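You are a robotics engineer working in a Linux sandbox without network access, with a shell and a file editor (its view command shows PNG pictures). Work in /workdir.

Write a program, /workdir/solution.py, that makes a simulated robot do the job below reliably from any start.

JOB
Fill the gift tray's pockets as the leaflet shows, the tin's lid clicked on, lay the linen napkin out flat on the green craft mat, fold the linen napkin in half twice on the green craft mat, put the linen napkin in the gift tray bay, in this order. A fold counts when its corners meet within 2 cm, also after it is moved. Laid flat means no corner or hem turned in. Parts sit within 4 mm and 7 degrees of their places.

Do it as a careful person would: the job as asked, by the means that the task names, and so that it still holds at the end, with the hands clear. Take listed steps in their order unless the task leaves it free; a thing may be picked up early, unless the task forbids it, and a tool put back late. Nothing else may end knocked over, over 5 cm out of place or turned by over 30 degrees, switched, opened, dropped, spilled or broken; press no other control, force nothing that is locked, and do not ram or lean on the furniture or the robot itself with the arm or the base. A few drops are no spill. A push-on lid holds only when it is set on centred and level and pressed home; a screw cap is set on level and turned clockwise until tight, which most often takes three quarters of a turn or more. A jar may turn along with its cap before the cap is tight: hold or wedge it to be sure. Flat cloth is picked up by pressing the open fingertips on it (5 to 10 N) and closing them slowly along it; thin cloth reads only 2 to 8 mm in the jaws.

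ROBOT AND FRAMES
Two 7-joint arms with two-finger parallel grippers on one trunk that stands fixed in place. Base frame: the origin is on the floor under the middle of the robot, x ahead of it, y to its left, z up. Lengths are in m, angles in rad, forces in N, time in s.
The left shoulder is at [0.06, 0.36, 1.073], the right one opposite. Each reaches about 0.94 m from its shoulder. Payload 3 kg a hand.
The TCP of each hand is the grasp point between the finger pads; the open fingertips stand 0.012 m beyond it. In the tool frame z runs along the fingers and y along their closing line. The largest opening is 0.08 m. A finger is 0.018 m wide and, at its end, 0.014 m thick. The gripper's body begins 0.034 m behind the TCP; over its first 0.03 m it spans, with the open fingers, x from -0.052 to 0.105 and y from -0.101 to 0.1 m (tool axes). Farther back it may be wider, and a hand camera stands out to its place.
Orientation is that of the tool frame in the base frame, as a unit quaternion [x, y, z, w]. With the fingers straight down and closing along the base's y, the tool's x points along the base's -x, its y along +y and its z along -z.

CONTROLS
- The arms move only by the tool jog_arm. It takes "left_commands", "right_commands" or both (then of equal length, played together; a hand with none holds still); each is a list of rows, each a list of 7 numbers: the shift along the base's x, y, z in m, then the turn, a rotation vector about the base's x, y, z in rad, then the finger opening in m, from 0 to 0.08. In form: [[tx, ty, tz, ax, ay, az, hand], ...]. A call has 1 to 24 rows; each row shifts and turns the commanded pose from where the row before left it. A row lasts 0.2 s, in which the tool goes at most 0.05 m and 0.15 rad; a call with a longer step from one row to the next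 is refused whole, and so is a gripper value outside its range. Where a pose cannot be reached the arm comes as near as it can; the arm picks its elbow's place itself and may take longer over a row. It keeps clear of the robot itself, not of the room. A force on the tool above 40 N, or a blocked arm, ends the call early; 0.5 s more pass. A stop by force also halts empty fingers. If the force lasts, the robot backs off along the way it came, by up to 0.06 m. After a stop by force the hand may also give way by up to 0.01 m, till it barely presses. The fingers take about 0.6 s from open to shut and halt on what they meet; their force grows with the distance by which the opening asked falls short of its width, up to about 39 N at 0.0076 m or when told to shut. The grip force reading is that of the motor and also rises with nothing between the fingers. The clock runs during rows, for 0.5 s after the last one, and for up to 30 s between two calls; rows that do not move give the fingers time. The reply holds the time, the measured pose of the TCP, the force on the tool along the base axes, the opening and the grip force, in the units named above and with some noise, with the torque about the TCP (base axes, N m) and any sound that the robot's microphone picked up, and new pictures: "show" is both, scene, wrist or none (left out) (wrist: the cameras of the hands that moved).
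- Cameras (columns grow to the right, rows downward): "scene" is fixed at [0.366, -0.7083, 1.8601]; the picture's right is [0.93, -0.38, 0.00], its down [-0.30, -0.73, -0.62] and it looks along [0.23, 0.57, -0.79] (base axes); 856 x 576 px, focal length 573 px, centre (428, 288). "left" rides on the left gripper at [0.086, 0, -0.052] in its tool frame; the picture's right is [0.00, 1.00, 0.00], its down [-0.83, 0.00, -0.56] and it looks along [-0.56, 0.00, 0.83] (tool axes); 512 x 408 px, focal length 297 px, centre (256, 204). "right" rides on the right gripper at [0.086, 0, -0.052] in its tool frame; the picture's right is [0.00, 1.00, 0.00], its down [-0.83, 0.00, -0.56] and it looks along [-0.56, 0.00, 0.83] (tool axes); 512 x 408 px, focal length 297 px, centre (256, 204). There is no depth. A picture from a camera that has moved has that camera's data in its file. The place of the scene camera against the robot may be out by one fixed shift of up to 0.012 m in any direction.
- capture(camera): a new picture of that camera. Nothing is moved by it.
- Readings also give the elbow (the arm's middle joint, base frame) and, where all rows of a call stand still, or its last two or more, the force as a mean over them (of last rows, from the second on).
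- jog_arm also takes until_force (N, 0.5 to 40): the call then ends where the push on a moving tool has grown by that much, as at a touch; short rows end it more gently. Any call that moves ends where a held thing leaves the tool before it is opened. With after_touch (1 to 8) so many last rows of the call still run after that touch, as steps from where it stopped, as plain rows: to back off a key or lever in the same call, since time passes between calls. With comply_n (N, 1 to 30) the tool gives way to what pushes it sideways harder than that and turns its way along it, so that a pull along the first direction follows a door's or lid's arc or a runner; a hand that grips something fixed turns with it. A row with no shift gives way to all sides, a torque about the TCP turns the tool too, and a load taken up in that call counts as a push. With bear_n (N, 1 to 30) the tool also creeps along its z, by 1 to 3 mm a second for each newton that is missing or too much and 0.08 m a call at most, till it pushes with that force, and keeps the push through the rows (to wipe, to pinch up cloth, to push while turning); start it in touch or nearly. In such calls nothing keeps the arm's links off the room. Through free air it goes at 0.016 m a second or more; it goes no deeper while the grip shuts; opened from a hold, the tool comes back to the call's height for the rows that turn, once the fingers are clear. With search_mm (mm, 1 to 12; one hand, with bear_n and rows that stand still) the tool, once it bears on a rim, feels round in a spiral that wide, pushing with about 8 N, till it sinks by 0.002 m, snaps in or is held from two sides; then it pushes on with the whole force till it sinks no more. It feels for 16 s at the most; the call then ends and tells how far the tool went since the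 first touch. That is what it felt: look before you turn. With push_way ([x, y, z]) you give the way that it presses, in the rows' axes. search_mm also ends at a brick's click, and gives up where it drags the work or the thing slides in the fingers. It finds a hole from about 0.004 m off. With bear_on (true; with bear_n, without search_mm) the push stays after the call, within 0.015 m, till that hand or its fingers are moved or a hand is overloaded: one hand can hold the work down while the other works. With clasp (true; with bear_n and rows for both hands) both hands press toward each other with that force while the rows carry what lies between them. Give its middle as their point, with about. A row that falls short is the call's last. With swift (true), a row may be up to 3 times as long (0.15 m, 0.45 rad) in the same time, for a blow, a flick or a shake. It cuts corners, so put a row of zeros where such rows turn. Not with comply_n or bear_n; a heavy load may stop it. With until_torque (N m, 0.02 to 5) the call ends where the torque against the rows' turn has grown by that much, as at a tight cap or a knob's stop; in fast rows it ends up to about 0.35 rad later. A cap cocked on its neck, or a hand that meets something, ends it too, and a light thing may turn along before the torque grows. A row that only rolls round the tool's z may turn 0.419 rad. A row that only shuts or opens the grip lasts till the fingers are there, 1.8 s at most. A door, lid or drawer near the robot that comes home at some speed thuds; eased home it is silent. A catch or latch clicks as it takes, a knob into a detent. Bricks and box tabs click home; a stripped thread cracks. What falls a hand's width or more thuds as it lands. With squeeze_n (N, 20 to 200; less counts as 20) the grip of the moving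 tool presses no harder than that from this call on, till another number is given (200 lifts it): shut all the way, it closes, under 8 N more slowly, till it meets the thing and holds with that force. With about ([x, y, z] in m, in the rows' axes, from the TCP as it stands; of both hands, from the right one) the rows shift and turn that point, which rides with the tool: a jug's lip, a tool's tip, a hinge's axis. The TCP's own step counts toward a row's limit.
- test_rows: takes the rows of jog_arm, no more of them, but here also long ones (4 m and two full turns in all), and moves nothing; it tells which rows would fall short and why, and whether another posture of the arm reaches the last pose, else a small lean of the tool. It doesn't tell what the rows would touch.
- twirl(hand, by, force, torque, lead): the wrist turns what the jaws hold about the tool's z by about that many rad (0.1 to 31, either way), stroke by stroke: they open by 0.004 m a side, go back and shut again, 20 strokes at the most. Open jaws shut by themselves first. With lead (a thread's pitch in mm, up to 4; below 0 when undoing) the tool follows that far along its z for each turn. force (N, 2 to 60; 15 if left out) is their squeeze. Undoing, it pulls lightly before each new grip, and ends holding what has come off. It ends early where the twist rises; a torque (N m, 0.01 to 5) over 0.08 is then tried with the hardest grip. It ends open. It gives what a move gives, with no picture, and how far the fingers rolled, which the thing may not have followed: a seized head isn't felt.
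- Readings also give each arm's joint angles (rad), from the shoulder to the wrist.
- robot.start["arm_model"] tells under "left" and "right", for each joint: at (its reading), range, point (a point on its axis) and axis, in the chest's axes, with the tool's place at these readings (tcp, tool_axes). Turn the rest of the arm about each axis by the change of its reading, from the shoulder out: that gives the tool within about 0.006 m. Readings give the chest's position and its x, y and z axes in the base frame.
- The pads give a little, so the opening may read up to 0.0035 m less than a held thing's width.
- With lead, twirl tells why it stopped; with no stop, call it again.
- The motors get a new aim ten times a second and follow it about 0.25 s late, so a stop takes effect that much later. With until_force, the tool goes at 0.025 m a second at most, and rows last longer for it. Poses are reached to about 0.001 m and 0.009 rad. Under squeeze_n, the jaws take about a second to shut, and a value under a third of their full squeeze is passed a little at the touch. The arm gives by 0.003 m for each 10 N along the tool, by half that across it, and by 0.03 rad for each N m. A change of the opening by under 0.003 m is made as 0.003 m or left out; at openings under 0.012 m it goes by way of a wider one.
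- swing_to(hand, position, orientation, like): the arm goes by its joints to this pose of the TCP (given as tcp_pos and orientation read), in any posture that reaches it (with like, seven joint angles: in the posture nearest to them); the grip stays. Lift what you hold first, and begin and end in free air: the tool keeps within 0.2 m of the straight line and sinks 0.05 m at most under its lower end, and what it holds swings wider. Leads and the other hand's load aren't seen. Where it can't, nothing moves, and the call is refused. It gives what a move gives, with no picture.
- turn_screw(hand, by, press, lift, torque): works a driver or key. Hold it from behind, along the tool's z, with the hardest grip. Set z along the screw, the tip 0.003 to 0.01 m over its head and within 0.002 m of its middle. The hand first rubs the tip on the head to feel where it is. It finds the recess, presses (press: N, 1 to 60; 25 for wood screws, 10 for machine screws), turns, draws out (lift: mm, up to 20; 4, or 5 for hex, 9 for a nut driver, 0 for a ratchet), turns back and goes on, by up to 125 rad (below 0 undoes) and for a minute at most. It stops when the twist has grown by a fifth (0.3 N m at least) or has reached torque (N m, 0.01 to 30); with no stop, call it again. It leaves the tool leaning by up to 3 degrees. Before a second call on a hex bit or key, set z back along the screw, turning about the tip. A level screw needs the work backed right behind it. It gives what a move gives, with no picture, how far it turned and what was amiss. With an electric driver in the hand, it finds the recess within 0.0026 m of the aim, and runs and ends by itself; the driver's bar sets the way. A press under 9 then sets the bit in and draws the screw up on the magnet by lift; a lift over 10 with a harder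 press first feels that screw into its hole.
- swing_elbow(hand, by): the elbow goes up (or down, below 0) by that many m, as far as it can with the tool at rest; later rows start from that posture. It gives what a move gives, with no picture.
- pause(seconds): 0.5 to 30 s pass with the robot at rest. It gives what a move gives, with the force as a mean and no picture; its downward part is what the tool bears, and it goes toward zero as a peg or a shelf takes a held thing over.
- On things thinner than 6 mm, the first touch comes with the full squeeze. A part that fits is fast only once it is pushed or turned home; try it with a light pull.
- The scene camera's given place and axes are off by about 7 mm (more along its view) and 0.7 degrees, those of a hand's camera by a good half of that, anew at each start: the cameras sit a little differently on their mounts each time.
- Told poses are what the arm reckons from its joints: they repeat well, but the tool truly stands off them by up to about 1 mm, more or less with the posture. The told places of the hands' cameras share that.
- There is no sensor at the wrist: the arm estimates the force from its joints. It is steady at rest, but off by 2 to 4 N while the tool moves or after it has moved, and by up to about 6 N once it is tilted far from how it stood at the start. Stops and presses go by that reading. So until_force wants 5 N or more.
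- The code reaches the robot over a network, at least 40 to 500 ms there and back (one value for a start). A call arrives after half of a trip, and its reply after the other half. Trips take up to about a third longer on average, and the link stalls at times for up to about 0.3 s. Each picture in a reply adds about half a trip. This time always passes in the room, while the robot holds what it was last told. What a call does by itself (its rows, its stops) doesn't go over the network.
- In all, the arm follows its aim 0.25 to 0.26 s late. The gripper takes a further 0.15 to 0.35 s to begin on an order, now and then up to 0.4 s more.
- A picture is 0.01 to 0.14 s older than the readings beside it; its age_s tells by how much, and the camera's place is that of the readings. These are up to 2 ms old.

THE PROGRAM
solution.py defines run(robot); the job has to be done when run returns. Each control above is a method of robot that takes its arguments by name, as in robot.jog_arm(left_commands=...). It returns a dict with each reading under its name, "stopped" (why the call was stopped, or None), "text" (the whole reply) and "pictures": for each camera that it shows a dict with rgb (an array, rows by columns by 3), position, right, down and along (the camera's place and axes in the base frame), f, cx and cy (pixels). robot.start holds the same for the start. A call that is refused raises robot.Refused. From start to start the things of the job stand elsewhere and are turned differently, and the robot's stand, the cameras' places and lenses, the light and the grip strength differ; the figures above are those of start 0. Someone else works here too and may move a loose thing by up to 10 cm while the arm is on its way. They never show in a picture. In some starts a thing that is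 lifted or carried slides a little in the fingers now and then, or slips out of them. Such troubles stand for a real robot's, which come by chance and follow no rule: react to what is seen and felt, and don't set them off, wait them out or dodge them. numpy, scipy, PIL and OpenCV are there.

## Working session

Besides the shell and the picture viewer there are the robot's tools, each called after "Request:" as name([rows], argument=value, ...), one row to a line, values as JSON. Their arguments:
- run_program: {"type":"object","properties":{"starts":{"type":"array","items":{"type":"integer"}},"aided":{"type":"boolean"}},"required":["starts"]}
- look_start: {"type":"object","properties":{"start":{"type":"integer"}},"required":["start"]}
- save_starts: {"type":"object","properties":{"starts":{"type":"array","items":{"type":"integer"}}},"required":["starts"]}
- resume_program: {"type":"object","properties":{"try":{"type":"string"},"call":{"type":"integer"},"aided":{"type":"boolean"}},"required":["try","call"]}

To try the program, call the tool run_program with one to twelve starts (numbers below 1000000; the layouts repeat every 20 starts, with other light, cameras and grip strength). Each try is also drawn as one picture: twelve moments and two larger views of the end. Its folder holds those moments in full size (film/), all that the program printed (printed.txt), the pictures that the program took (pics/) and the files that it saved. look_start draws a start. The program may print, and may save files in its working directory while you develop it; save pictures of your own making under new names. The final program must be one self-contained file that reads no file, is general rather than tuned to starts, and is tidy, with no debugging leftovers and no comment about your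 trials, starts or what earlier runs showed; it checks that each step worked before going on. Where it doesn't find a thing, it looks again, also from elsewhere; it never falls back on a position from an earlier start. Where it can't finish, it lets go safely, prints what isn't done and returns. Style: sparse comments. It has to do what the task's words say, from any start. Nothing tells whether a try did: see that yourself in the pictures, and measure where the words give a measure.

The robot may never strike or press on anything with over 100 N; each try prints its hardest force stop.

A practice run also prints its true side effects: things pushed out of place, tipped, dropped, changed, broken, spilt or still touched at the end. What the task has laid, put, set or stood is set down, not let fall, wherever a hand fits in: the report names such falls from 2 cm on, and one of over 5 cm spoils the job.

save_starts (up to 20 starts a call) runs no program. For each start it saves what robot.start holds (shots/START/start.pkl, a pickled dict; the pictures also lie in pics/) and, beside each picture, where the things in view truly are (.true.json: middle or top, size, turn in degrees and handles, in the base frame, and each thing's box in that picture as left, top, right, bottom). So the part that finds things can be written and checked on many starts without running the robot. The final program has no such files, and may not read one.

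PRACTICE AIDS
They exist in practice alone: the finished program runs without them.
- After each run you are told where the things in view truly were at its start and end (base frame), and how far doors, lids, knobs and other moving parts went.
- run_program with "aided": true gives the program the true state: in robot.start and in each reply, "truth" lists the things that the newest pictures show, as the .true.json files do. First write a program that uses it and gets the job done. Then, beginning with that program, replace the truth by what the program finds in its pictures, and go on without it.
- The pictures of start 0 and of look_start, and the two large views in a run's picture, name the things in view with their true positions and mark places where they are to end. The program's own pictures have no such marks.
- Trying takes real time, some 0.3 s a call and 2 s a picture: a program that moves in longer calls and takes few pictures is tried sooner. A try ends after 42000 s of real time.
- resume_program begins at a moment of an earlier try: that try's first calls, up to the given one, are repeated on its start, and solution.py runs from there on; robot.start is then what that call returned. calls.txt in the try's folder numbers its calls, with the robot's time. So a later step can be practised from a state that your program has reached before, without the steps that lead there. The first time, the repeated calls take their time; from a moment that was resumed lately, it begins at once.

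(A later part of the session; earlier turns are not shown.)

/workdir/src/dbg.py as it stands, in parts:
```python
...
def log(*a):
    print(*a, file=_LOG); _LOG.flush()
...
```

```bash
cd /workdir; cat src/see_cloth.py src/see_air.py src/dbg.py src/xlib4.py src/x25.py
```

```text
# ---------------------------------------------------------------- seeing the mat and the napkin

MAT = 0.742
SIDE = 0.335
CORNERS = np.array([(-1, -1), (1, -1), (1, 1), (-1, 1)])


def redness(rgb):
    light = np.log(cv2.GaussianBlur(rgb.astype(np.float32), (0, 0), 0.8) + 4)
    return light[..., 0] - light[..., 1]


def grown(mask, by):
    return cv2.dilate(mask.astype(np.uint8), cv2.getStructuringElement(cv2.MORPH_ELLIPSE, (2 * by + 1,) * 2)) > 0


def biggest(mask, weight=None):
    labels, count = ndimage.label(mask)
    if not count:
        return mask
    return labels == 1 + np.argmax(ndimage.sum(mask if weight is None else weight, labels, range(1, count + 1)))


class Frame:
    """A level rectangle: local x points away from the robot, local y to its left."""

    def __init__(self, centre, yaw, half):
        self.centre, self.yaw, self.half = np.asarray(centre, float), yaw, np.asarray(half, float)
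        self.axes = np.array([heading(yaw), across(heading(yaw))])

    def local(self, xy):
        return (np.asarray(xy, float)[..., :2] - self.centre) @ self.axes.T

    def world(self, xy):
        return self.centre + np.asarray(xy, float) @ self.axes

    def holds(self, xy, margin=0.0):
        return np.all(np.abs(self.local(xy)) <= self.half - margin, axis=-1)


def enclosing(points):
    """The smallest Frame round the points."""
    yaw = wrap(np.radians(cv2.minAreaRect(np.float32(points) * 1000)[2]), np.pi / 2)
    turned = Frame((0, 0), yaw, (0, 0))
    low, high = turned.local(points).min(0), turned.local(points).max(0)
    return Frame(turned.world((low + high) / 2), yaw, (high - low) / 2)


def depth_in(polygon, xy):
    return cv2.pointPolygonTest(np.float32(polygon * 1000), (float(xy[0]) * 1000, float(xy[1]) * 1000), True) / 1000


def green_area(views):
    chart = Chart((0.7, 0.3), np.array([0.55, 0.75]), 0.003)
    green = sum(chart.draw(v, np.float32((redness(v.rgb) < -0.17) & (v.rgb[..., 1] > 0.97 * v.rgb[..., 2])), MAT) for v in views)
    green = biggest(ndimage.binary_opening(green > 0.5, iterations=2))
    return enclosing(chart.xy[green]) if green.sum() > 1000 else None


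def napkin_pixels(view, mat, brown):
    red = redness(view.rgb)
    sure = ndimage.binary_opening(red > brown + 0.18, iterations=1)
    if sure.sum() < 150:
        return None
    level = np.median(red[biggest(sure)])
    sure = ndimage.binary_opening(red > level - 0.17, iterations=1)
    grid = np.stack(np.meshgrid(np.arange(view.size[0]), np.arange(view.size[1])), -1)
    over_mat = mat.holds(view.on_plane(grid, MAT), 0.012)
    mask = sure | (over_mat & (red > level - 0.55)) | (grown(sure, 2) & (red > level - 0.28))
    return ndimage.binary_fill_holes(biggest(mask, sure))


class Outline:
    """The napkin's outline on a level plane, in steps of 2 mm."""
    STEP = 0.002

    def __init__(self, view, mask, z):
        contour = max(cv2.findContours(cv2.resize(mask.astype(np.uint8), None, fx=2, fy=2, interpolation=cv2.INTER_NEAREST),
                                       cv2.RETR_EXTERNAL, cv2.CHAIN_APPROX_NONE)[0], key=len)[:, 0]
        cut = grown(view.clear < 1, 2)[contour[:, 1] // 2, contour[:, 0] // 2]
        pixels = ndimage.gaussian_filter1d((contour - 0.5) / 2, 2.0, axis=0, mode="wrap")
        points = view.on_plane(pixels, z)[:, :2]
        away = norm(points - view.pos[:2], axis=1)
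        points = view.pos[:2] + (points - view.pos[:2]) * np.minimum(1, 0.9 / away)[:, None]
        path = np.r_[0, np.cumsum(norm(np.diff(points, axis=0), axis=1))]
        marks = np.arange(0, path[-1], self.STEP)
        self.points = np.stack([np.interp(marks, path, points[:, i]) for i in (0, 1)], 1)
        self.seen = np.interp(marks, path, 1.0 * (cut | (away > 0.9))) < 0.01
        moments = cv2.moments(np.float32(self.points * 1000))
        self.area = moments["m00"] / 1e6
        self.centre = np.array([moments["m10"], moments["m01"]]) / max(moments["m00"], 1) / 1000
        self.quad = quad = self.quadrangle()
        self.sides = norm(quad - np.roll(quad, 1, 0), axis=1)
        self.skew = norm(quad[1] - quad[3]) - norm(quad[0] - quad[2])
        self.turn = bearing(quad[1] + quad[2] - quad[0] - quad[3])
        self.dent = max(abs(depth_in(quad, p)) for p in self.points)
        self.blunt = norm(self.points - quad[:, None], axis=2).min(1)

    def core(self, depth):
        """The places that lie this far inside the outline, or as far as any does."""
        places = Chart(self.centre, 0.2, 0.006).xy.reshape(-1, 2)
        depths = np.array([depth_in(self.points, xy) for xy in places])
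        return places[depths >= min(depth, depths.max())]

    def quadrangle(self):
        """The corners of the four lines that fit the outline: near right, far right, far left, near left."""
        box = enclosing(self.points)
        local, lines = box.local(self.points), []
        for axis, side in ((1, -1), (0, 1), (1, 1), (0, -1)):
            points = self.points[(np.abs(local[:, 1 - axis]) < 0.85 * box.half[1 - axis]) & (side * local[:, axis] > box.half[axis] - 0.035)]
            if len(points) < 20:
                return box.world(box.half * CORNERS)
            vx, vy, x, y = cv2.fitLine(np.float32(points * 1000), cv2.DIST_L1, 0, 0.01, 0.001).ravel()
            lines.append(np.cross([x / 1000, y / 1000, 1], [vx, vy, 0]))
        crossings = np.cross(np.roll(lines, 1, 0), lines)
        return crossings[:, :2] / crossings[:, 2:]

    def is_oblong(self, length, width, dent, blunt):
        """Whether the sides along x and along y lie within these bounds, straight and with sharp corners."""
        low, high = np.array([width, length] * 2).T
        return bool(np.all((low <= self.sides) & (self.sides <= high)) and self.dent <= dent and self.blunt.max() <= blunt)


# ---------------------------------------------------------------- seeing the napkin hang

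PINK = np.array([1.0, -1.5, 0.5])


class Screen:
    """A view redrawn on an upright plane that faces the camera; columns run to the right, rows downward."""
    STEP = 0.001

    def __init__(self, view, top, depth):
        self.view, self.top = view, np.asarray(top, float)
        self.way = bearing(self.top - view.pos)
        self.axes = np.array([at(-across(heading(self.way)), 0), -UP])
        self.half = int(0.15 / self.STEP)
        cells = np.stack(np.meshgrid(np.arange(2 * self.half + 1), np.arange(depth / self.STEP)), -1)
        pixels = view.project(self.world(cells))
        self.light, self.clear = view.sample(view.light, pixels), view.sample(view.clear, pixels) > 0.99
        red = cv2.GaussianBlur(np.float32(self.light @ PINK), (0, 0), 1.2) - np.quantile(view.light[:200] @ PINK, 0.35)
        sure = biggest(ndimage.binary_opening(self.clear & (red > 0.33), iterations=2))
        faint = ndimage.binary_opening(red > 0.08) & ~grown(sure, 4)
        self.cloth = biggest(self.clear & grown(sure, 60) & ((red > 0.16) | faint | ((red > 0.08) & (red > 0.45 * ndimage.maximum_filter(red, 5)))), sure)

    def world(self, cells):
        return self.top + (np.asarray(cells, float) - [self.half, 0]) * self.STEP @ self.axes

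    def cell(self, point):
        ray, normal = point - self.view.pos, at(heading(self.way), 0)
        point = self.view.pos + ray * ((self.top - self.view.pos) @ normal) / (ray @ normal)
        return self.axes @ (point - self.top) / self.STEP + [self.half, 0]

    def lowest(self):
        """The lowest point of the cloth and the cloth's width 2.5 cm above it, or None."""
        rows, columns = np.nonzero(self.cloth)
        if len(rows) < 400:
            return None
        tip = np.array([columns[rows >= rows.max() - 1].mean(), rows.max()])
        return self.world(tip), self.STEP * np.sum((rows == rows.max() - 25) & (np.abs(columns - tip[0]) < 50))

    def hems(self):
        """The lower edges of the hanging layers, as cells from left to right: they are lit above and shaded or empty below."""
        body = ndimage.binary_fill_holes(ndimage.binary_closing(np.pad(self.cloth, 4, "edge"), iterations=3)[4:-4, 4:-4])
        inside = ndimage.distance_transform_edt(body)
        down, right = np.where(inside > 2.5, np.gradient(cv2.GaussianBlur(self.light[..., 0], (0, 0), 1.1)),
                               np.gradient(cv2.GaussianBlur(np.float32(body), (0, 0), 1.3) / 2))
        edge = (-down > 0.022) & (-down > 0.75 * np.abs(right)) & (down == ndimage.minimum_filter1d(down, 5, 0)) & ~grown(~self.clear, 3)
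        labels, count = ndimage.label(grown(edge, 2))
        hems = []
        for label in range(1, count + 1):
            rows, columns = np.nonzero(edge & (labels == label))
            if np.ptp(columns) >= 9 and -down[rows, columns].min() > 0.045:
                hems.append(np.array([[c, rows[columns == c].min()] for c in np.unique(columns)], float))
        return hems, inside * self.STEP

    def flaps(self):
        """Corners at which a lower edge begins, the likeliest first: place, direction of the edge, depth in the outline."""
        hems, inside = self.hems()
        found = []
        for hem in hems:
            top = int(np.argmin(ndimage.gaussian_filter1d(hem[:, 1], 2, mode="nearest")))
            runs = [hem, hem[::-1]]
            if min(hem[0, 1], hem[-1, 1]) > hem[top, 1] + 4 and 9 < top < len(hem) - 10:
                runs = [hem[top:], hem[top::-1]]
            for run in runs:
                near = run[norm(run - run[0], axis=1) < 26]
                way = unit([1, np.polyfit(*near[len(near) // 6:].T, 1)[0]]) * np.sign(run[-1, 0] - run[0, 0]) if len(near) > 6 else -UP[1:]
                if way[1] > -0.2:
                    tip = run[0] - way
                    found.append((self.world(tip), way @ self.axes, inside[int(run[0, 1]), int(run[0, 0])]))
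        return sorted(found, key=lambda f: -f[0][2] - min(f[2], 0.008))


def crossing(screens, points):
    """The point nearest to the rays through points on the screens, and the worst miss."""
    rays = [(s.view.pos, np.eye(3) - np.outer(*[unit(p - s.view.pos)] * 2)) for s, p in zip(screens, points)]
    point = np.linalg.solve(sum(m for _, m in rays), sum(m @ eye for eye, m in rays))
    return point, max(norm(m @ (point - eye)) for eye, m in rays)


def hanging_tip(screens):
    """The lowest tip of the cloth and the bearing along which it lies, or None."""
    found = [(s, *low) for s in screens if (low := s.lowest())]
    if len(found) < 2:
        return None
    tip, _ = crossing([f[0] for f in found], [f[1] for f in found])
    tip[2] = min(s.view.pos[2] + (p - s.view.pos)[2] * norm((tip - s.view.pos)[:2]) / norm((p - s.view.pos)[:2]) for s, p, _ in found)
    ways, widths = np.array([(bearing(tip - s.view.pos), width) for s, _, width in found]).T
    log("widths", widths * 1000)  #DBG
    planes = np.radians(np.arange(0, 180, 5))
    shown = np.hypot(np.abs(np.sin(ways - planes[:, None])), 0.2)
    size = np.clip(shown @ widths / np.sum(shown ** 2, 1), 0.042, 0.062)
    return tip, planes[np.argmin(norm(shown * size[:, None] - widths, axis=1))]


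def outer_corner(screens):
    """The corner of the outermost flap, the way its lower hem runs and the side on which that lies, or None."""
    best, found = -np.inf, None
    for picks in itertools.product(*[s.flaps()[:3] + [None] for s in screens]):
        used = [(s, *pick) for s, pick in zip(screens, picks) if pick]
        sides = {np.sign(hem @ s.axes[0]) for s, _, hem, _ in used}
        if len(used) < 2 or len(sides) > 1 or max(u[3] for u in used) < 0.004:
            continue
        tip, miss = crossing([u[0] for u in used], [u[1] for u in used])
        score = tip[2] + 0.012 * len(used) - 3 * miss
        if miss < 0.001 * len(used) and norm((tip - screens[0].top)[:2]) < 0.13 and score > best:
            normals = np.array([unit(np.cross(p - s.view.pos, hem)) for s, p, hem, _ in used])
            hems = np.array([at(heading(a) * np.cos(d), -np.sin(d)) for a in np.radians(np.arange(0, 360, 4)) for d in np.radians(np.arange(-8, 41, 2))])
            hems = hems[np.all([hems @ s.axes[0] * (hem @ s.axes[0]) > 0 for s, _, hem, _ in used], 0)]
            best, found = score, (tip, hems[np.argmin(norm(hems @ normals.T, axis=1))], sides.pop())
            log("corner", len(used), round(miss * 1000, 1), tip, np.degrees(bearing(found[1])).round(), found[2], [u[3] for u in used])  #DBG
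    return found


# ---------------------------------------------------------------- development only
import time, json, traceback
np.set_printoptions(precision=4, suppress=True, linewidth=200)
_T0 = time.time()
_LOG = open('log.txt', 'w')
_PICS = open('pics.jsonl', 'w')
TRUTH = {}
TAG = ['']
def log(*a):
    print(*a, file=_LOG); _LOG.flush()
def tag(s):
    TAG[0] = s; log('##', s)
def _truth(reply):
    for t in reply.get('truth', []) or []:
        TRUTH[t['name']] = t
def dbg_init(rig):
    _truth(rig.robot.start); rig.ncall = 0
    if 'left_tcp_pos' not in rig.state:
        rig.call('pause', seconds=0.5)
    for h in HANDS:
        rig.grip[h] = 0.0 if rig.state[h + '_finger_force'] > 3 else min(OPEN, rig.width(h))
def dbg_call(rig, control, arguments, reply):
    rig.ncall += 1
    _truth(reply)
    for c, p in (reply.get('pictures') or {}).items():
        n = [t for t in reply.get('truth', []) or [] if t['name'] == 'linen napkin']
        print(json.dumps(dict(call=rig.ncall, cam=c, tag=TAG[0], truth=reply.get('truth'), mount=list(rig.mount.get(c, np.zeros(6))),
              state={k: v for k, v in rig.state.items() if k.startswith(c + '_')})), file=_PICS); _PICS.flush()
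        log(f"{rig.ncall} pic {c}", *([n[0]["own_corners"], n[0]["lies_open"], n[0]["top_z"]] if n and TAG[0] not in NAMES and TAG[0] != "prep" else []))
    if 't' in reply:
        hs = [h for h in HANDS if h + '_commands' in arguments or arguments.get('hand') == h] or HANDS
        opts = {k: v for k, v in arguments.items() if not k.endswith('_commands')}
        extra = [l for l in reply['text'].splitlines() if not l.startswith(('t:', 'left_', 'right_', 'chest', 'left joints allow', 'right joints allow'))]
        log(f"{rig.ncall} t{reply['t']:.1f} w{time.time() - _T0:.0f} {control[:3]}", opts or '',
            *[f"{h[0].upper()} {reply[h + '_tcp_pos']} F{reply[h + '_contact_force']} g{reply[h + '_grip_width']} {reply[h + '_finger_force']}N q{[round(x, 2) for x in reply[h + '_joint angles']]}" for h in hs], *extra)
def own(rig=None):
    return np.array(TRUTH['linen napkin']['own_corners'])
KEYS={0: [0.5045, 0.2239, 1.0019, 0.4455, -0.7401, 1.0078], 1: [0.4825, 0.0552, 1.001, 0.4407, -0.2865, 1.0281], 2: [0.5672, 0.1374, 1.0884, 0.4096, -0.3438, 1.0205], 3: [0.5424, 0.433, 1.0233, 0.4055, -0.0625, 1.0859], 4: [0.6522, 0.1412, 1.0043, 0.4503, -0.3028, 1.0163], 5: [0.5143, 0.1981, 1.0829, 0.4838, -0.2006, 1.0265], 6: [0.608, 0.1616, 1.0622, 0.5004, -0.2942, 0.9942], 7: [0.4968, 0.1637, 1.0355, 0.5921, -0.22, 1.0062], 8: [0.6512, 0.2378, 1.0629, 0.5819, -0.2793, 0.9965], 9: [0.6437, 0.1803, 1.0487, 0.4988, -0.2137, 0.9944], 10: [0.4718, 0.2329, 0.9857, 0.5518, -0.1617, 1.0091], 11: [0.4782, 0.2186, 1.0223, 0.5694, -0.2033, 0.9887], 12: [0.5613, 0.2581, 1.0586, 0.5896, -0.2763, 1.0504], 13: [0.5546, 0.3562, 0.9852, 0.6297, -0.1465, 0.9944], 14: [0.568, 0.2035, 1.0897, 0.6045, -0.2814, 0.995], 15: [0.6053, 0.1941, 1.0828, 0.4809, -0.2229, 1.0728], 16: [0.6344, 0.2862, 1.0479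, 0.4961, -0.2771, 1.0092], 17: [0.5786, 0.2273, 1.0855, 0.5713, -0.245, 1.069], 18: [0.602, 0.3055, 1.054, 0.5494, -0.2562, 1.0914], 19: [0.4819, 0.0565, 1.0174, 0.5727, -0.3296, 1.0744]}
def which(robot):
    v = np.array(robot.start['left_tcp_pos'] + robot.start['right_tcp_pos'])
    return min(KEYS, key=lambda k: np.abs(v - KEYS[k]).sum())
NAMES=dict(tin='candle tin',cup='votive cup',lid='tin lid',candle='votive candle',matchbox='matchbox',vial='sealed scent vial')
def dbg_part(what, part, pose):
    t = TRUTH.get(NAMES[part.name])
    if t is None or pose is None: return log(what, part.name, pose, t and t['centre'])
    c = placed(pose, [[0, 0, part.height / 2]])[0]
    log(what, part.name, 'err', ((c - t['centre']) * 1000).round(1), 'true', t['centre'], t['foot_top_z'], 'tilt', t['tilt'], '' if part.round else round(float(np.degrees(wrap(pose[5] - np.radians(t['yaw']), np.pi))), 1))
import os
V = dict(depth=0.016, depthB=0.017, open=0.075, open2=0.03, swaps=3, b1=0.06, b2=0.08, in1=0.016, in2=0.016, inner=0.035, lift=0.795, wall=4600, again=3600,
         fill=False, press=0.005, step=0.0065, ease=0.008, hem=0.002)
ORDER = [3, 13, 0, 10, 8, 5, 1, 9, 14, 4, 11, 6]
def aided(f):
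    return lambda *a: f(*a) if 'linen napkin' in TRUTH else None
def mm(x):
    return np.round(np.asarray(x) * 1000).astype(int).tolist()
def dbg_shape(nap, s):
    t = TRUTH.get('linen napkin'); extra = ''
    if t:
        c = own(); d = c[:, :2] - c[:, :2].mean(0); o = c[[int(np.argmax(d @ k)) for k in CORNERS]]
        extra = ('open', t['lies_open'], 'true', mm(norm(o - np.roll(o, 1, 0), axis=1)), mm(norm(o[1] - o[3]) - norm(o[0] - o[2])), 'z', mm(o[:, 2] - MAT), 'top', mm(t['top_z'] - MAT))
        if TAG[0] == 'o': print('=%d' % (100 * t['lies_open']), end=' ')
    log('SHAPE', TAG[0], mm(s.sides), 'skew', mm(s.skew), 'dent %.1f' % (s.dent * 1000), 'blunt', mm(s.blunt), 'area %.3f' % (s.area / SIDE ** 2), 'at', mm(nap.place.local(s.quad[0])), *extra)
def dbg_gaps(ok):
    if 'linen napkin' not in TRUTH: return print(TAG[0], '+' if ok else '-', end=' ')
    c = own(); n = 2 if TAG[0].startswith('o1') else 6; d = sorted(1000 * norm(c[i] - c[j]) for i in range(4) for j in range(i))[n - 1]
    log('GAPS', TAG[0], int(d), ok, mm(c - c.mean(0)), mm(TRUTH['linen napkin']['top_z'] - MAT))
    if not (ok and TAG[0].endswith('b')): print('%s:%d%s' % (TAG[0], d, '+' if ok else '-'), end=' ')
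@aided
def dbg_tip(rig, holder, found):
    c = own(); log('TIP', holder, 'hang', mm(np.sort(rig.pos(holder)[2] - c[:, 2])), found and mm(found[0] - c[np.argmin(c[:, 2])]), found and np.degrees(found[1]))
    if TAG[0] == 'tip right': print('.', end='')
def dbg_take(rig, hand, way):
    log('TAKE', hand, np.degrees(way).round(), rig.width(hand), 'linen napkin' in TRUTH and mm(norm(own() - rig.pos(hand), axis=1).min()))
@aided
def dbg_corner(rig, yaw, found):
    c = own(); c = c[np.argsort(-c[:, 2])]; p = rig.pos('left')
    log('CORNER yaw', np.degrees(yaw).round(), 'B', mm(c[1] - p), 'D', mm(c[2] - p), found and ('err', mm(found[0] - c[1]), round(np.degrees(bearing(found[1]))), int(found[2])))
def dbg_trouble(e):
    log('TROUBLE', TAG[0], e)
    if 'meet' not in str(e) and 'flat' not in str(e): print('!' + TAG[0], str(e)[-16:] if 'early' not in str(e) else str(e)[20:60], end='; ')
def dbg_again(nap):
    print('DONE@%d' % (time.time() - _T0), end=' '); log('DONE')
    return time.time() - _T0 < V['again']
def guarded(f):
    def run(robot):
        try: f(robot)
        except Trouble as e: log('TROUBLE', e); print('END', TAG[0], str(e)[:80])
        except Exception: log(traceback.format_exc()); print(traceback.format_exc()[-400:])
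    return run
def begin(robot):
    rig = Rig(robot); packer = Packer(rig); tag('prep'); packer.prepare()
    if V['fill']: packer.fill(); print('filled', end=' ')
    tag('mat'); return Napkin(rig, packer)
def closeups(nap, shape, bay=False):
    rig = nap.rig; t = TAG[0]; tag('V'); q = shape.quad
    try:
        for way, z, lean in ((-0.75 * np.pi, 0.06 + 0.01 * bay, 0.3),):
            yaw = easy_yaw('left', q[2], way, 2 * np.pi); p = at(q[2] + heading(way) * 0.03, MAT + z)
            nap.move(*rig.route('left', p + UP * 0.06, yaw, lean, OPEN), {'left': (p,)}); rig.look('left'); nap.move({'left': (p + UP * 0.08,)})
    except Trouble as e: log('no closeup', e)
    tag(t)
@guarded
def run(robot):
    k = which(robot); i = ORDER.index(k); V.update(fill=i % 4 == 1, b1=[0.06, 0.08][i % 2]); log(V)
    begin(robot).work()
```

```bash
cd /workdir; ls runs | tail -40 | tr '\n' ' '; echo; for d in runs/038*; do echo $d; cat $d/printed.txt | head -3 | cut -c1-300; done; cat an17.py; nproc
```

```text
035_start5 035_start6 035_start8 035_start9 036_start0 036_start1 036_start10 036_start11 036_start13 036_start14 036_start3 036_start4 036_start5 036_start6 036_start8 036_start9 037_start0 037_start1 037_start10 037_start11 037_start13 037_start14 037_start3 037_start4 037_start5 037_start6 037_start8 037_start9 038_start0 038_start1 038_start10 038_start11 038_start13 038_start14 038_start3 038_start4 038_start5 038_start6 038_start8 038_start9 
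runs/038_start0
| .=37 =37 | .=28 =28 | ...=93 =100 o1:21- END o1 wall
runs/038_start1
| ..=99 =99 o1:41- | !grab stopped in row 3 (left hand): the held t; | .=92 =89 | .=92 =90 =90 END o wall
runs/038_start10
| .=53 | .=61 | ...=49 =49 END o wall
runs/038_start11
| .=97 =99 =99 o1:8+ o2:25- | ...!B corner came free; END B wall
runs/038_start13
! tin en the fingers; ~tin ~matchbox ~matchbox ~matchbox ~matchbox ~vial filled | .=98 =100 o1:7- | .=93 =93 =93 =93 | .=33 | .=97 =97 =96 =96 =96 END o wall
runs/038_start14
| .=97 =99 o1:37- | .=100 =100 o1:39- | ...=98 =97 !S3 stopped in row 7 (left hand): the force ; END S3 wall
runs/038_start3
| .=44 =44 | ...!B corner came free; | .=86 =94 =98 =98 =98 END o wall
runs/038_start4
! cup  cup has moved; filled | ...=98 =100 o1:24- | .=41 =41 | .=73 END o wall
runs/038_start5
filled | ...=96 =100 o1:29- | .!lay stopped in row 14 (left hand): the force; | ...=49 END o wall
runs/038_start6
| .=46 | ...=44 | ..=49 END o wall
runs/038_start8
| .=97 =99 o1:39- | .=35 | ...!B corner came free; END B wall
runs/038_start9
| ..=97 =98 o1:7- | .=55 | .=98 =99 o1:17- END o1 wall
from tools import *
import re,sys
def nap(p):
    n=[t for t in p['truth'] or [] if t['name']=='linen napkin']
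    return n[0] if n else None
def cases(pat='03[5-8]*'):
    out=[]
    for r in sorted(glob.glob('runs/'+pat)):
        P=pics(r); log=open(r+'/log.txt').read(); segs=log.split('## lay')
        for k,i in enumerate([i for i,p in enumerate(P) if p['tag']=='lay' and P[i-1]['tag']!='lay']):
            j=next((j for j in range(i,len(P)) if P[j]['tag'] in('o','o0')),None)
            if j is None or nap(P[i]) is None or nap(P[j]) is None: continue
            seg=[s for s in range(1,len(segs)) if f"\n{P[i]['call']} pic" in segs[s]][0]
            w=re.findall(r'WOUND (\S+) (\S+)',segs[seg-1]); tk=re.findall(r'TAKE (\w+) (\S+) (\S+) (\S+)',segs[seg-1]); u=float(re.findall(r'untwist (\S+)',segs[seg])[0])
            c=np.array(nap(P[i])['own_corners']); t=np.array(P[i]['state']['left_tcp_pos']); c=((c-t)*1000).round().astype(int); c=c[np.argsort(-c[:,2])]
            op=nap(P[j])['lies_open']; lo=c[2:]
            kind='good' if op>0.81 else 'double' if lo[0,2]>-40 else 'twist' if lo[:,1].max()>-185 else 'roll'
            n=2 if r[5:8]<'038' else 1
            out.append(dict(name=r[5:].replace('start','')+'abcdef'[k],kind=kind,open=op,sights=P[i-n-3:i-n],take=P[i-n:i],lay=P[i:j],w=w and (int(float(w[-1][0])),int(float(w[-1][1]))),width=float(tk[-1][2]),u=u,P=P,i=i,
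                corner=re.findall(r'\ncorner (.*)',segs[seg-1])[-1],C=re.findall(r'CORNER (.*)',segs[seg-1])[-1]))
    return out
def mark(p):
    im=cv2.imread(p['file']); q=loadpic(p['file']); n=nap(p)
    if n:
        c=np.array(n['own_corners']); c=c[np.argsort(-c[:,2])]
        for k,x in zip('ABDC',c):
            d=x-np.array(q['position']); z=d@q['along']; u=(int(d@q['right']/z*q['f']+q['cx']),int(d@q['down']/z*q['f']+q['cy']))
            if z>0: cv2.circle(im,u,5,(0,255,255),1); cv2.putText(im,k,(u[0]+6,u[1]),0,0.5,(0,255,255),1)
    return im
if __name__=='__main__':
    C=[c for c in cases() if c['kind']==sys.argv[1]]; rows=[]
    for c in C[int(sys.argv[2]):int(sys.argv[3])]:
        print(c['name'],c['open'],c['w'],c['width'],c['C'])
        ims=[mark(p) for p in c['sights']+c['take'][:1]]; ims=[cv2.convertScaleAbs(im[40:380,126:386],alpha=1.5) for im in ims]; cv2.putText(ims[0],c['name'],(4,16),0,0.55,(255,0,0),2); rows.append(np.hstack(ims))
    if len(rows)%2: rows.append(rows[0]*0)
    cv2.imwrite('v/a.png',np.vstack([np.hstack(rows[i:i+2]) for i in range(0,len(rows),2)]))
2
```

```bash
cd /workdir; cat > an18.py <<'E'
import re,glob,sys,collections
T=collections.defaultdict(lambda:[0,0,0,0,0])
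for r in sorted(glob.glob('runs/'+sys.argv[1])):
    tag='';t0=w0=0
    for l in open(r+'/log.txt'):
        if l.startswith('## '): tag=l[3:].strip(); T[tag][3]+=1
        m=re.match(r'(\d+) t([\d.]+) w(\d+)',l)
        if m:
            t,w=float(m[2]),float(m[3]); T[tag][0]+=t-t0; T[tag][1]+=w-w0; T[tag][2]+=1; t0,w0=t,w
        if re.match(r'\d+ pic',l): T[tag][4]+=1
for k,v in T.items(): print('%-12s n=%3d sim/n %6.1f wall/n %6.0f ratio %5.1f calls/n %5.1f pics/n %4.1f total wall %6d'%(k,v[3],v[0]/v[3],v[1]/v[3],v[1]/max(v[0],1e-3),v[2]/v[3],v[4]/v[3],v[1]))
E
python3 an18.py '038*'; python3 an17.py twist 0 8
```

```text
prep         n= 12 sim/n   35.3 wall/n     78 ratio   2.2 calls/n  12.0 pics/n  9.0 total wall    930
mat          n= 12 sim/n    3.4 wall/n      8 ratio   2.4 calls/n   2.0 pics/n  1.0 total wall     99
o0           n= 37 sim/n    2.9 wall/n      7 ratio   2.2 calls/n   1.2 pics/n  1.1 total wall    241
grab         n= 37 sim/n   18.7 wall/n    129 ratio   6.9 calls/n   7.1 pics/n  0.7 total wall   4787
tip right    n= 56 sim/n   22.0 wall/n    217 ratio   9.9 calls/n   9.1 pics/n  4.3 total wall  12136
tip left     n= 56 sim/n   20.3 wall/n    161 ratio   7.9 calls/n   8.0 pics/n  4.0 total wall   9019
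B            n= 56 sim/n   54.5 wall/n    400 ratio   7.3 calls/n  21.6 pics/n 13.2 total wall  22425
lay          n= 33 sim/n   29.9 wall/n    227 ratio   7.6 calls/n  11.3 pics/n  2.9 total wall   7487
o            n= 57 sim/n    7.1 wall/n     16 ratio   2.2 calls/n   2.8 pics/n  1.1 total wall    887
S2           n= 23 sim/n   15.0 wall/n     48 ratio   3.2 calls/n   5.0 pics/n  0.0 total wall   1096
F1           n= 11 sim/n   28.3 wall/n    170 ratio   6.0 calls/n  10.0 pics/n  4.0 total wall   1865
o1           n= 11 sim/n   11.1 wall/n     25 ratio   2.2 calls/n   4.8 pics/n  1.0 total wall    273
S3           n=  3 sim/n   16.4 wall/n     87 ratio   5.3 calls/n   6.0 pics/n  0.0 total wall    262
R            n=  1 sim/n    8.8 wall/n     50 ratio   5.7 calls/n   3.0 pics/n  0.0 total wall     50
o1b          n=  1 sim/n    3.6 wall/n      9 ratio   2.5 calls/n   1.0 pics/n  1.0 total wall      9
F2           n=  1 sim/n   31.1 wall/n    218 ratio   7.0 calls/n  10.0 pics/n  4.0 total wall    218
o2           n=  2 sim/n    7.4 wall/n     15 ratio   2.0 calls/n   2.5 pics/n  0.5 total wall     30
V            n=  1 sim/n    6.5 wall/n     15 ratio   2.3 calls/n   2.0 pics/n  1.0 total wall     15
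tin          n=  4 sim/n   20.5 wall/n     65 ratio   3.2 calls/n  11.2 pics/n  6.2 total wall    261
cup          n=  4 sim/n   17.5 wall/n     58 ratio   3.3 calls/n  10.0 pics/n  5.8 total wall    234
lid          n=  3 sim/n   27.9 wall/n    166 ratio   6.0 calls/n  15.0 pics/n  6.0 total wall    498
candle       n=  3 sim/n   18.3 wall/n    112 ratio   6.1 calls/n  11.0 pics/n  6.0 total wall    337
matchbox     n=  3 sim/n   24.6 wall/n    145 ratio   5.9 calls/n  15.0 pics/n  7.3 total wall    436
vial         n=  3 sim/n   21.8 wall/n    115 ratio   5.3 calls/n  12.0 pics/n  6.3 total wall    345
036_11a 0.45 (-1, 327) 0.0019 yaw -195.0 B [  59.  -64. -294.] D [  16.   19. -323.] ('err', [2.0, 0.0, 0.0], 176, -1)
036_3a 0.58 (-1, 195) 0.0019 yaw -65.0 B [  30.  -36. -263.] D [ -42.  -21. -286.] ('err', [1.0, -0.0, -1.0], 168, -1)
037_0a 0.8 (1, 260) 0.0018 yaw -20.0 B [ -10.  -56. -293.] D [  23.   58. -315.] ('err', [2.0, 12.0, -3.0], 80, 1)
037_10a 0.54 (-1, 177) 0.0015 yaw -65.0 B [  15.  -39. -253.] D [ -55.   39. -291.] ('err', [2.0, -5.0, 2.0], 148, -1)
037_11a 0.55 (-1, 293) 0.0019 yaw -170.0 B [  39.  -58. -298.] D [  -7.   27. -322.] ('err', [2.0, -1.0, -0.0], 156, -1)
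037_4a 0.5 (-1, 312) 0.0016 yaw -195.0 B [  31.  -60. -291.] D [  42.   47. -314.] ('err', [0.0, 1.0, 0.0], 176, -1)
038_10b 0.61 (-1, 262) 0.0019 yaw -130.0 B [56, -55, -294] D [6, -24, -312] ('err', [-4, -4, 1], 132, -1)
038_13c 0.33 (1, -80) 0.0016 yaw 42.0 B [20, -38, -268] D [-18, 51, -315] ('err', [3, 0, 0], 76, 1)
```

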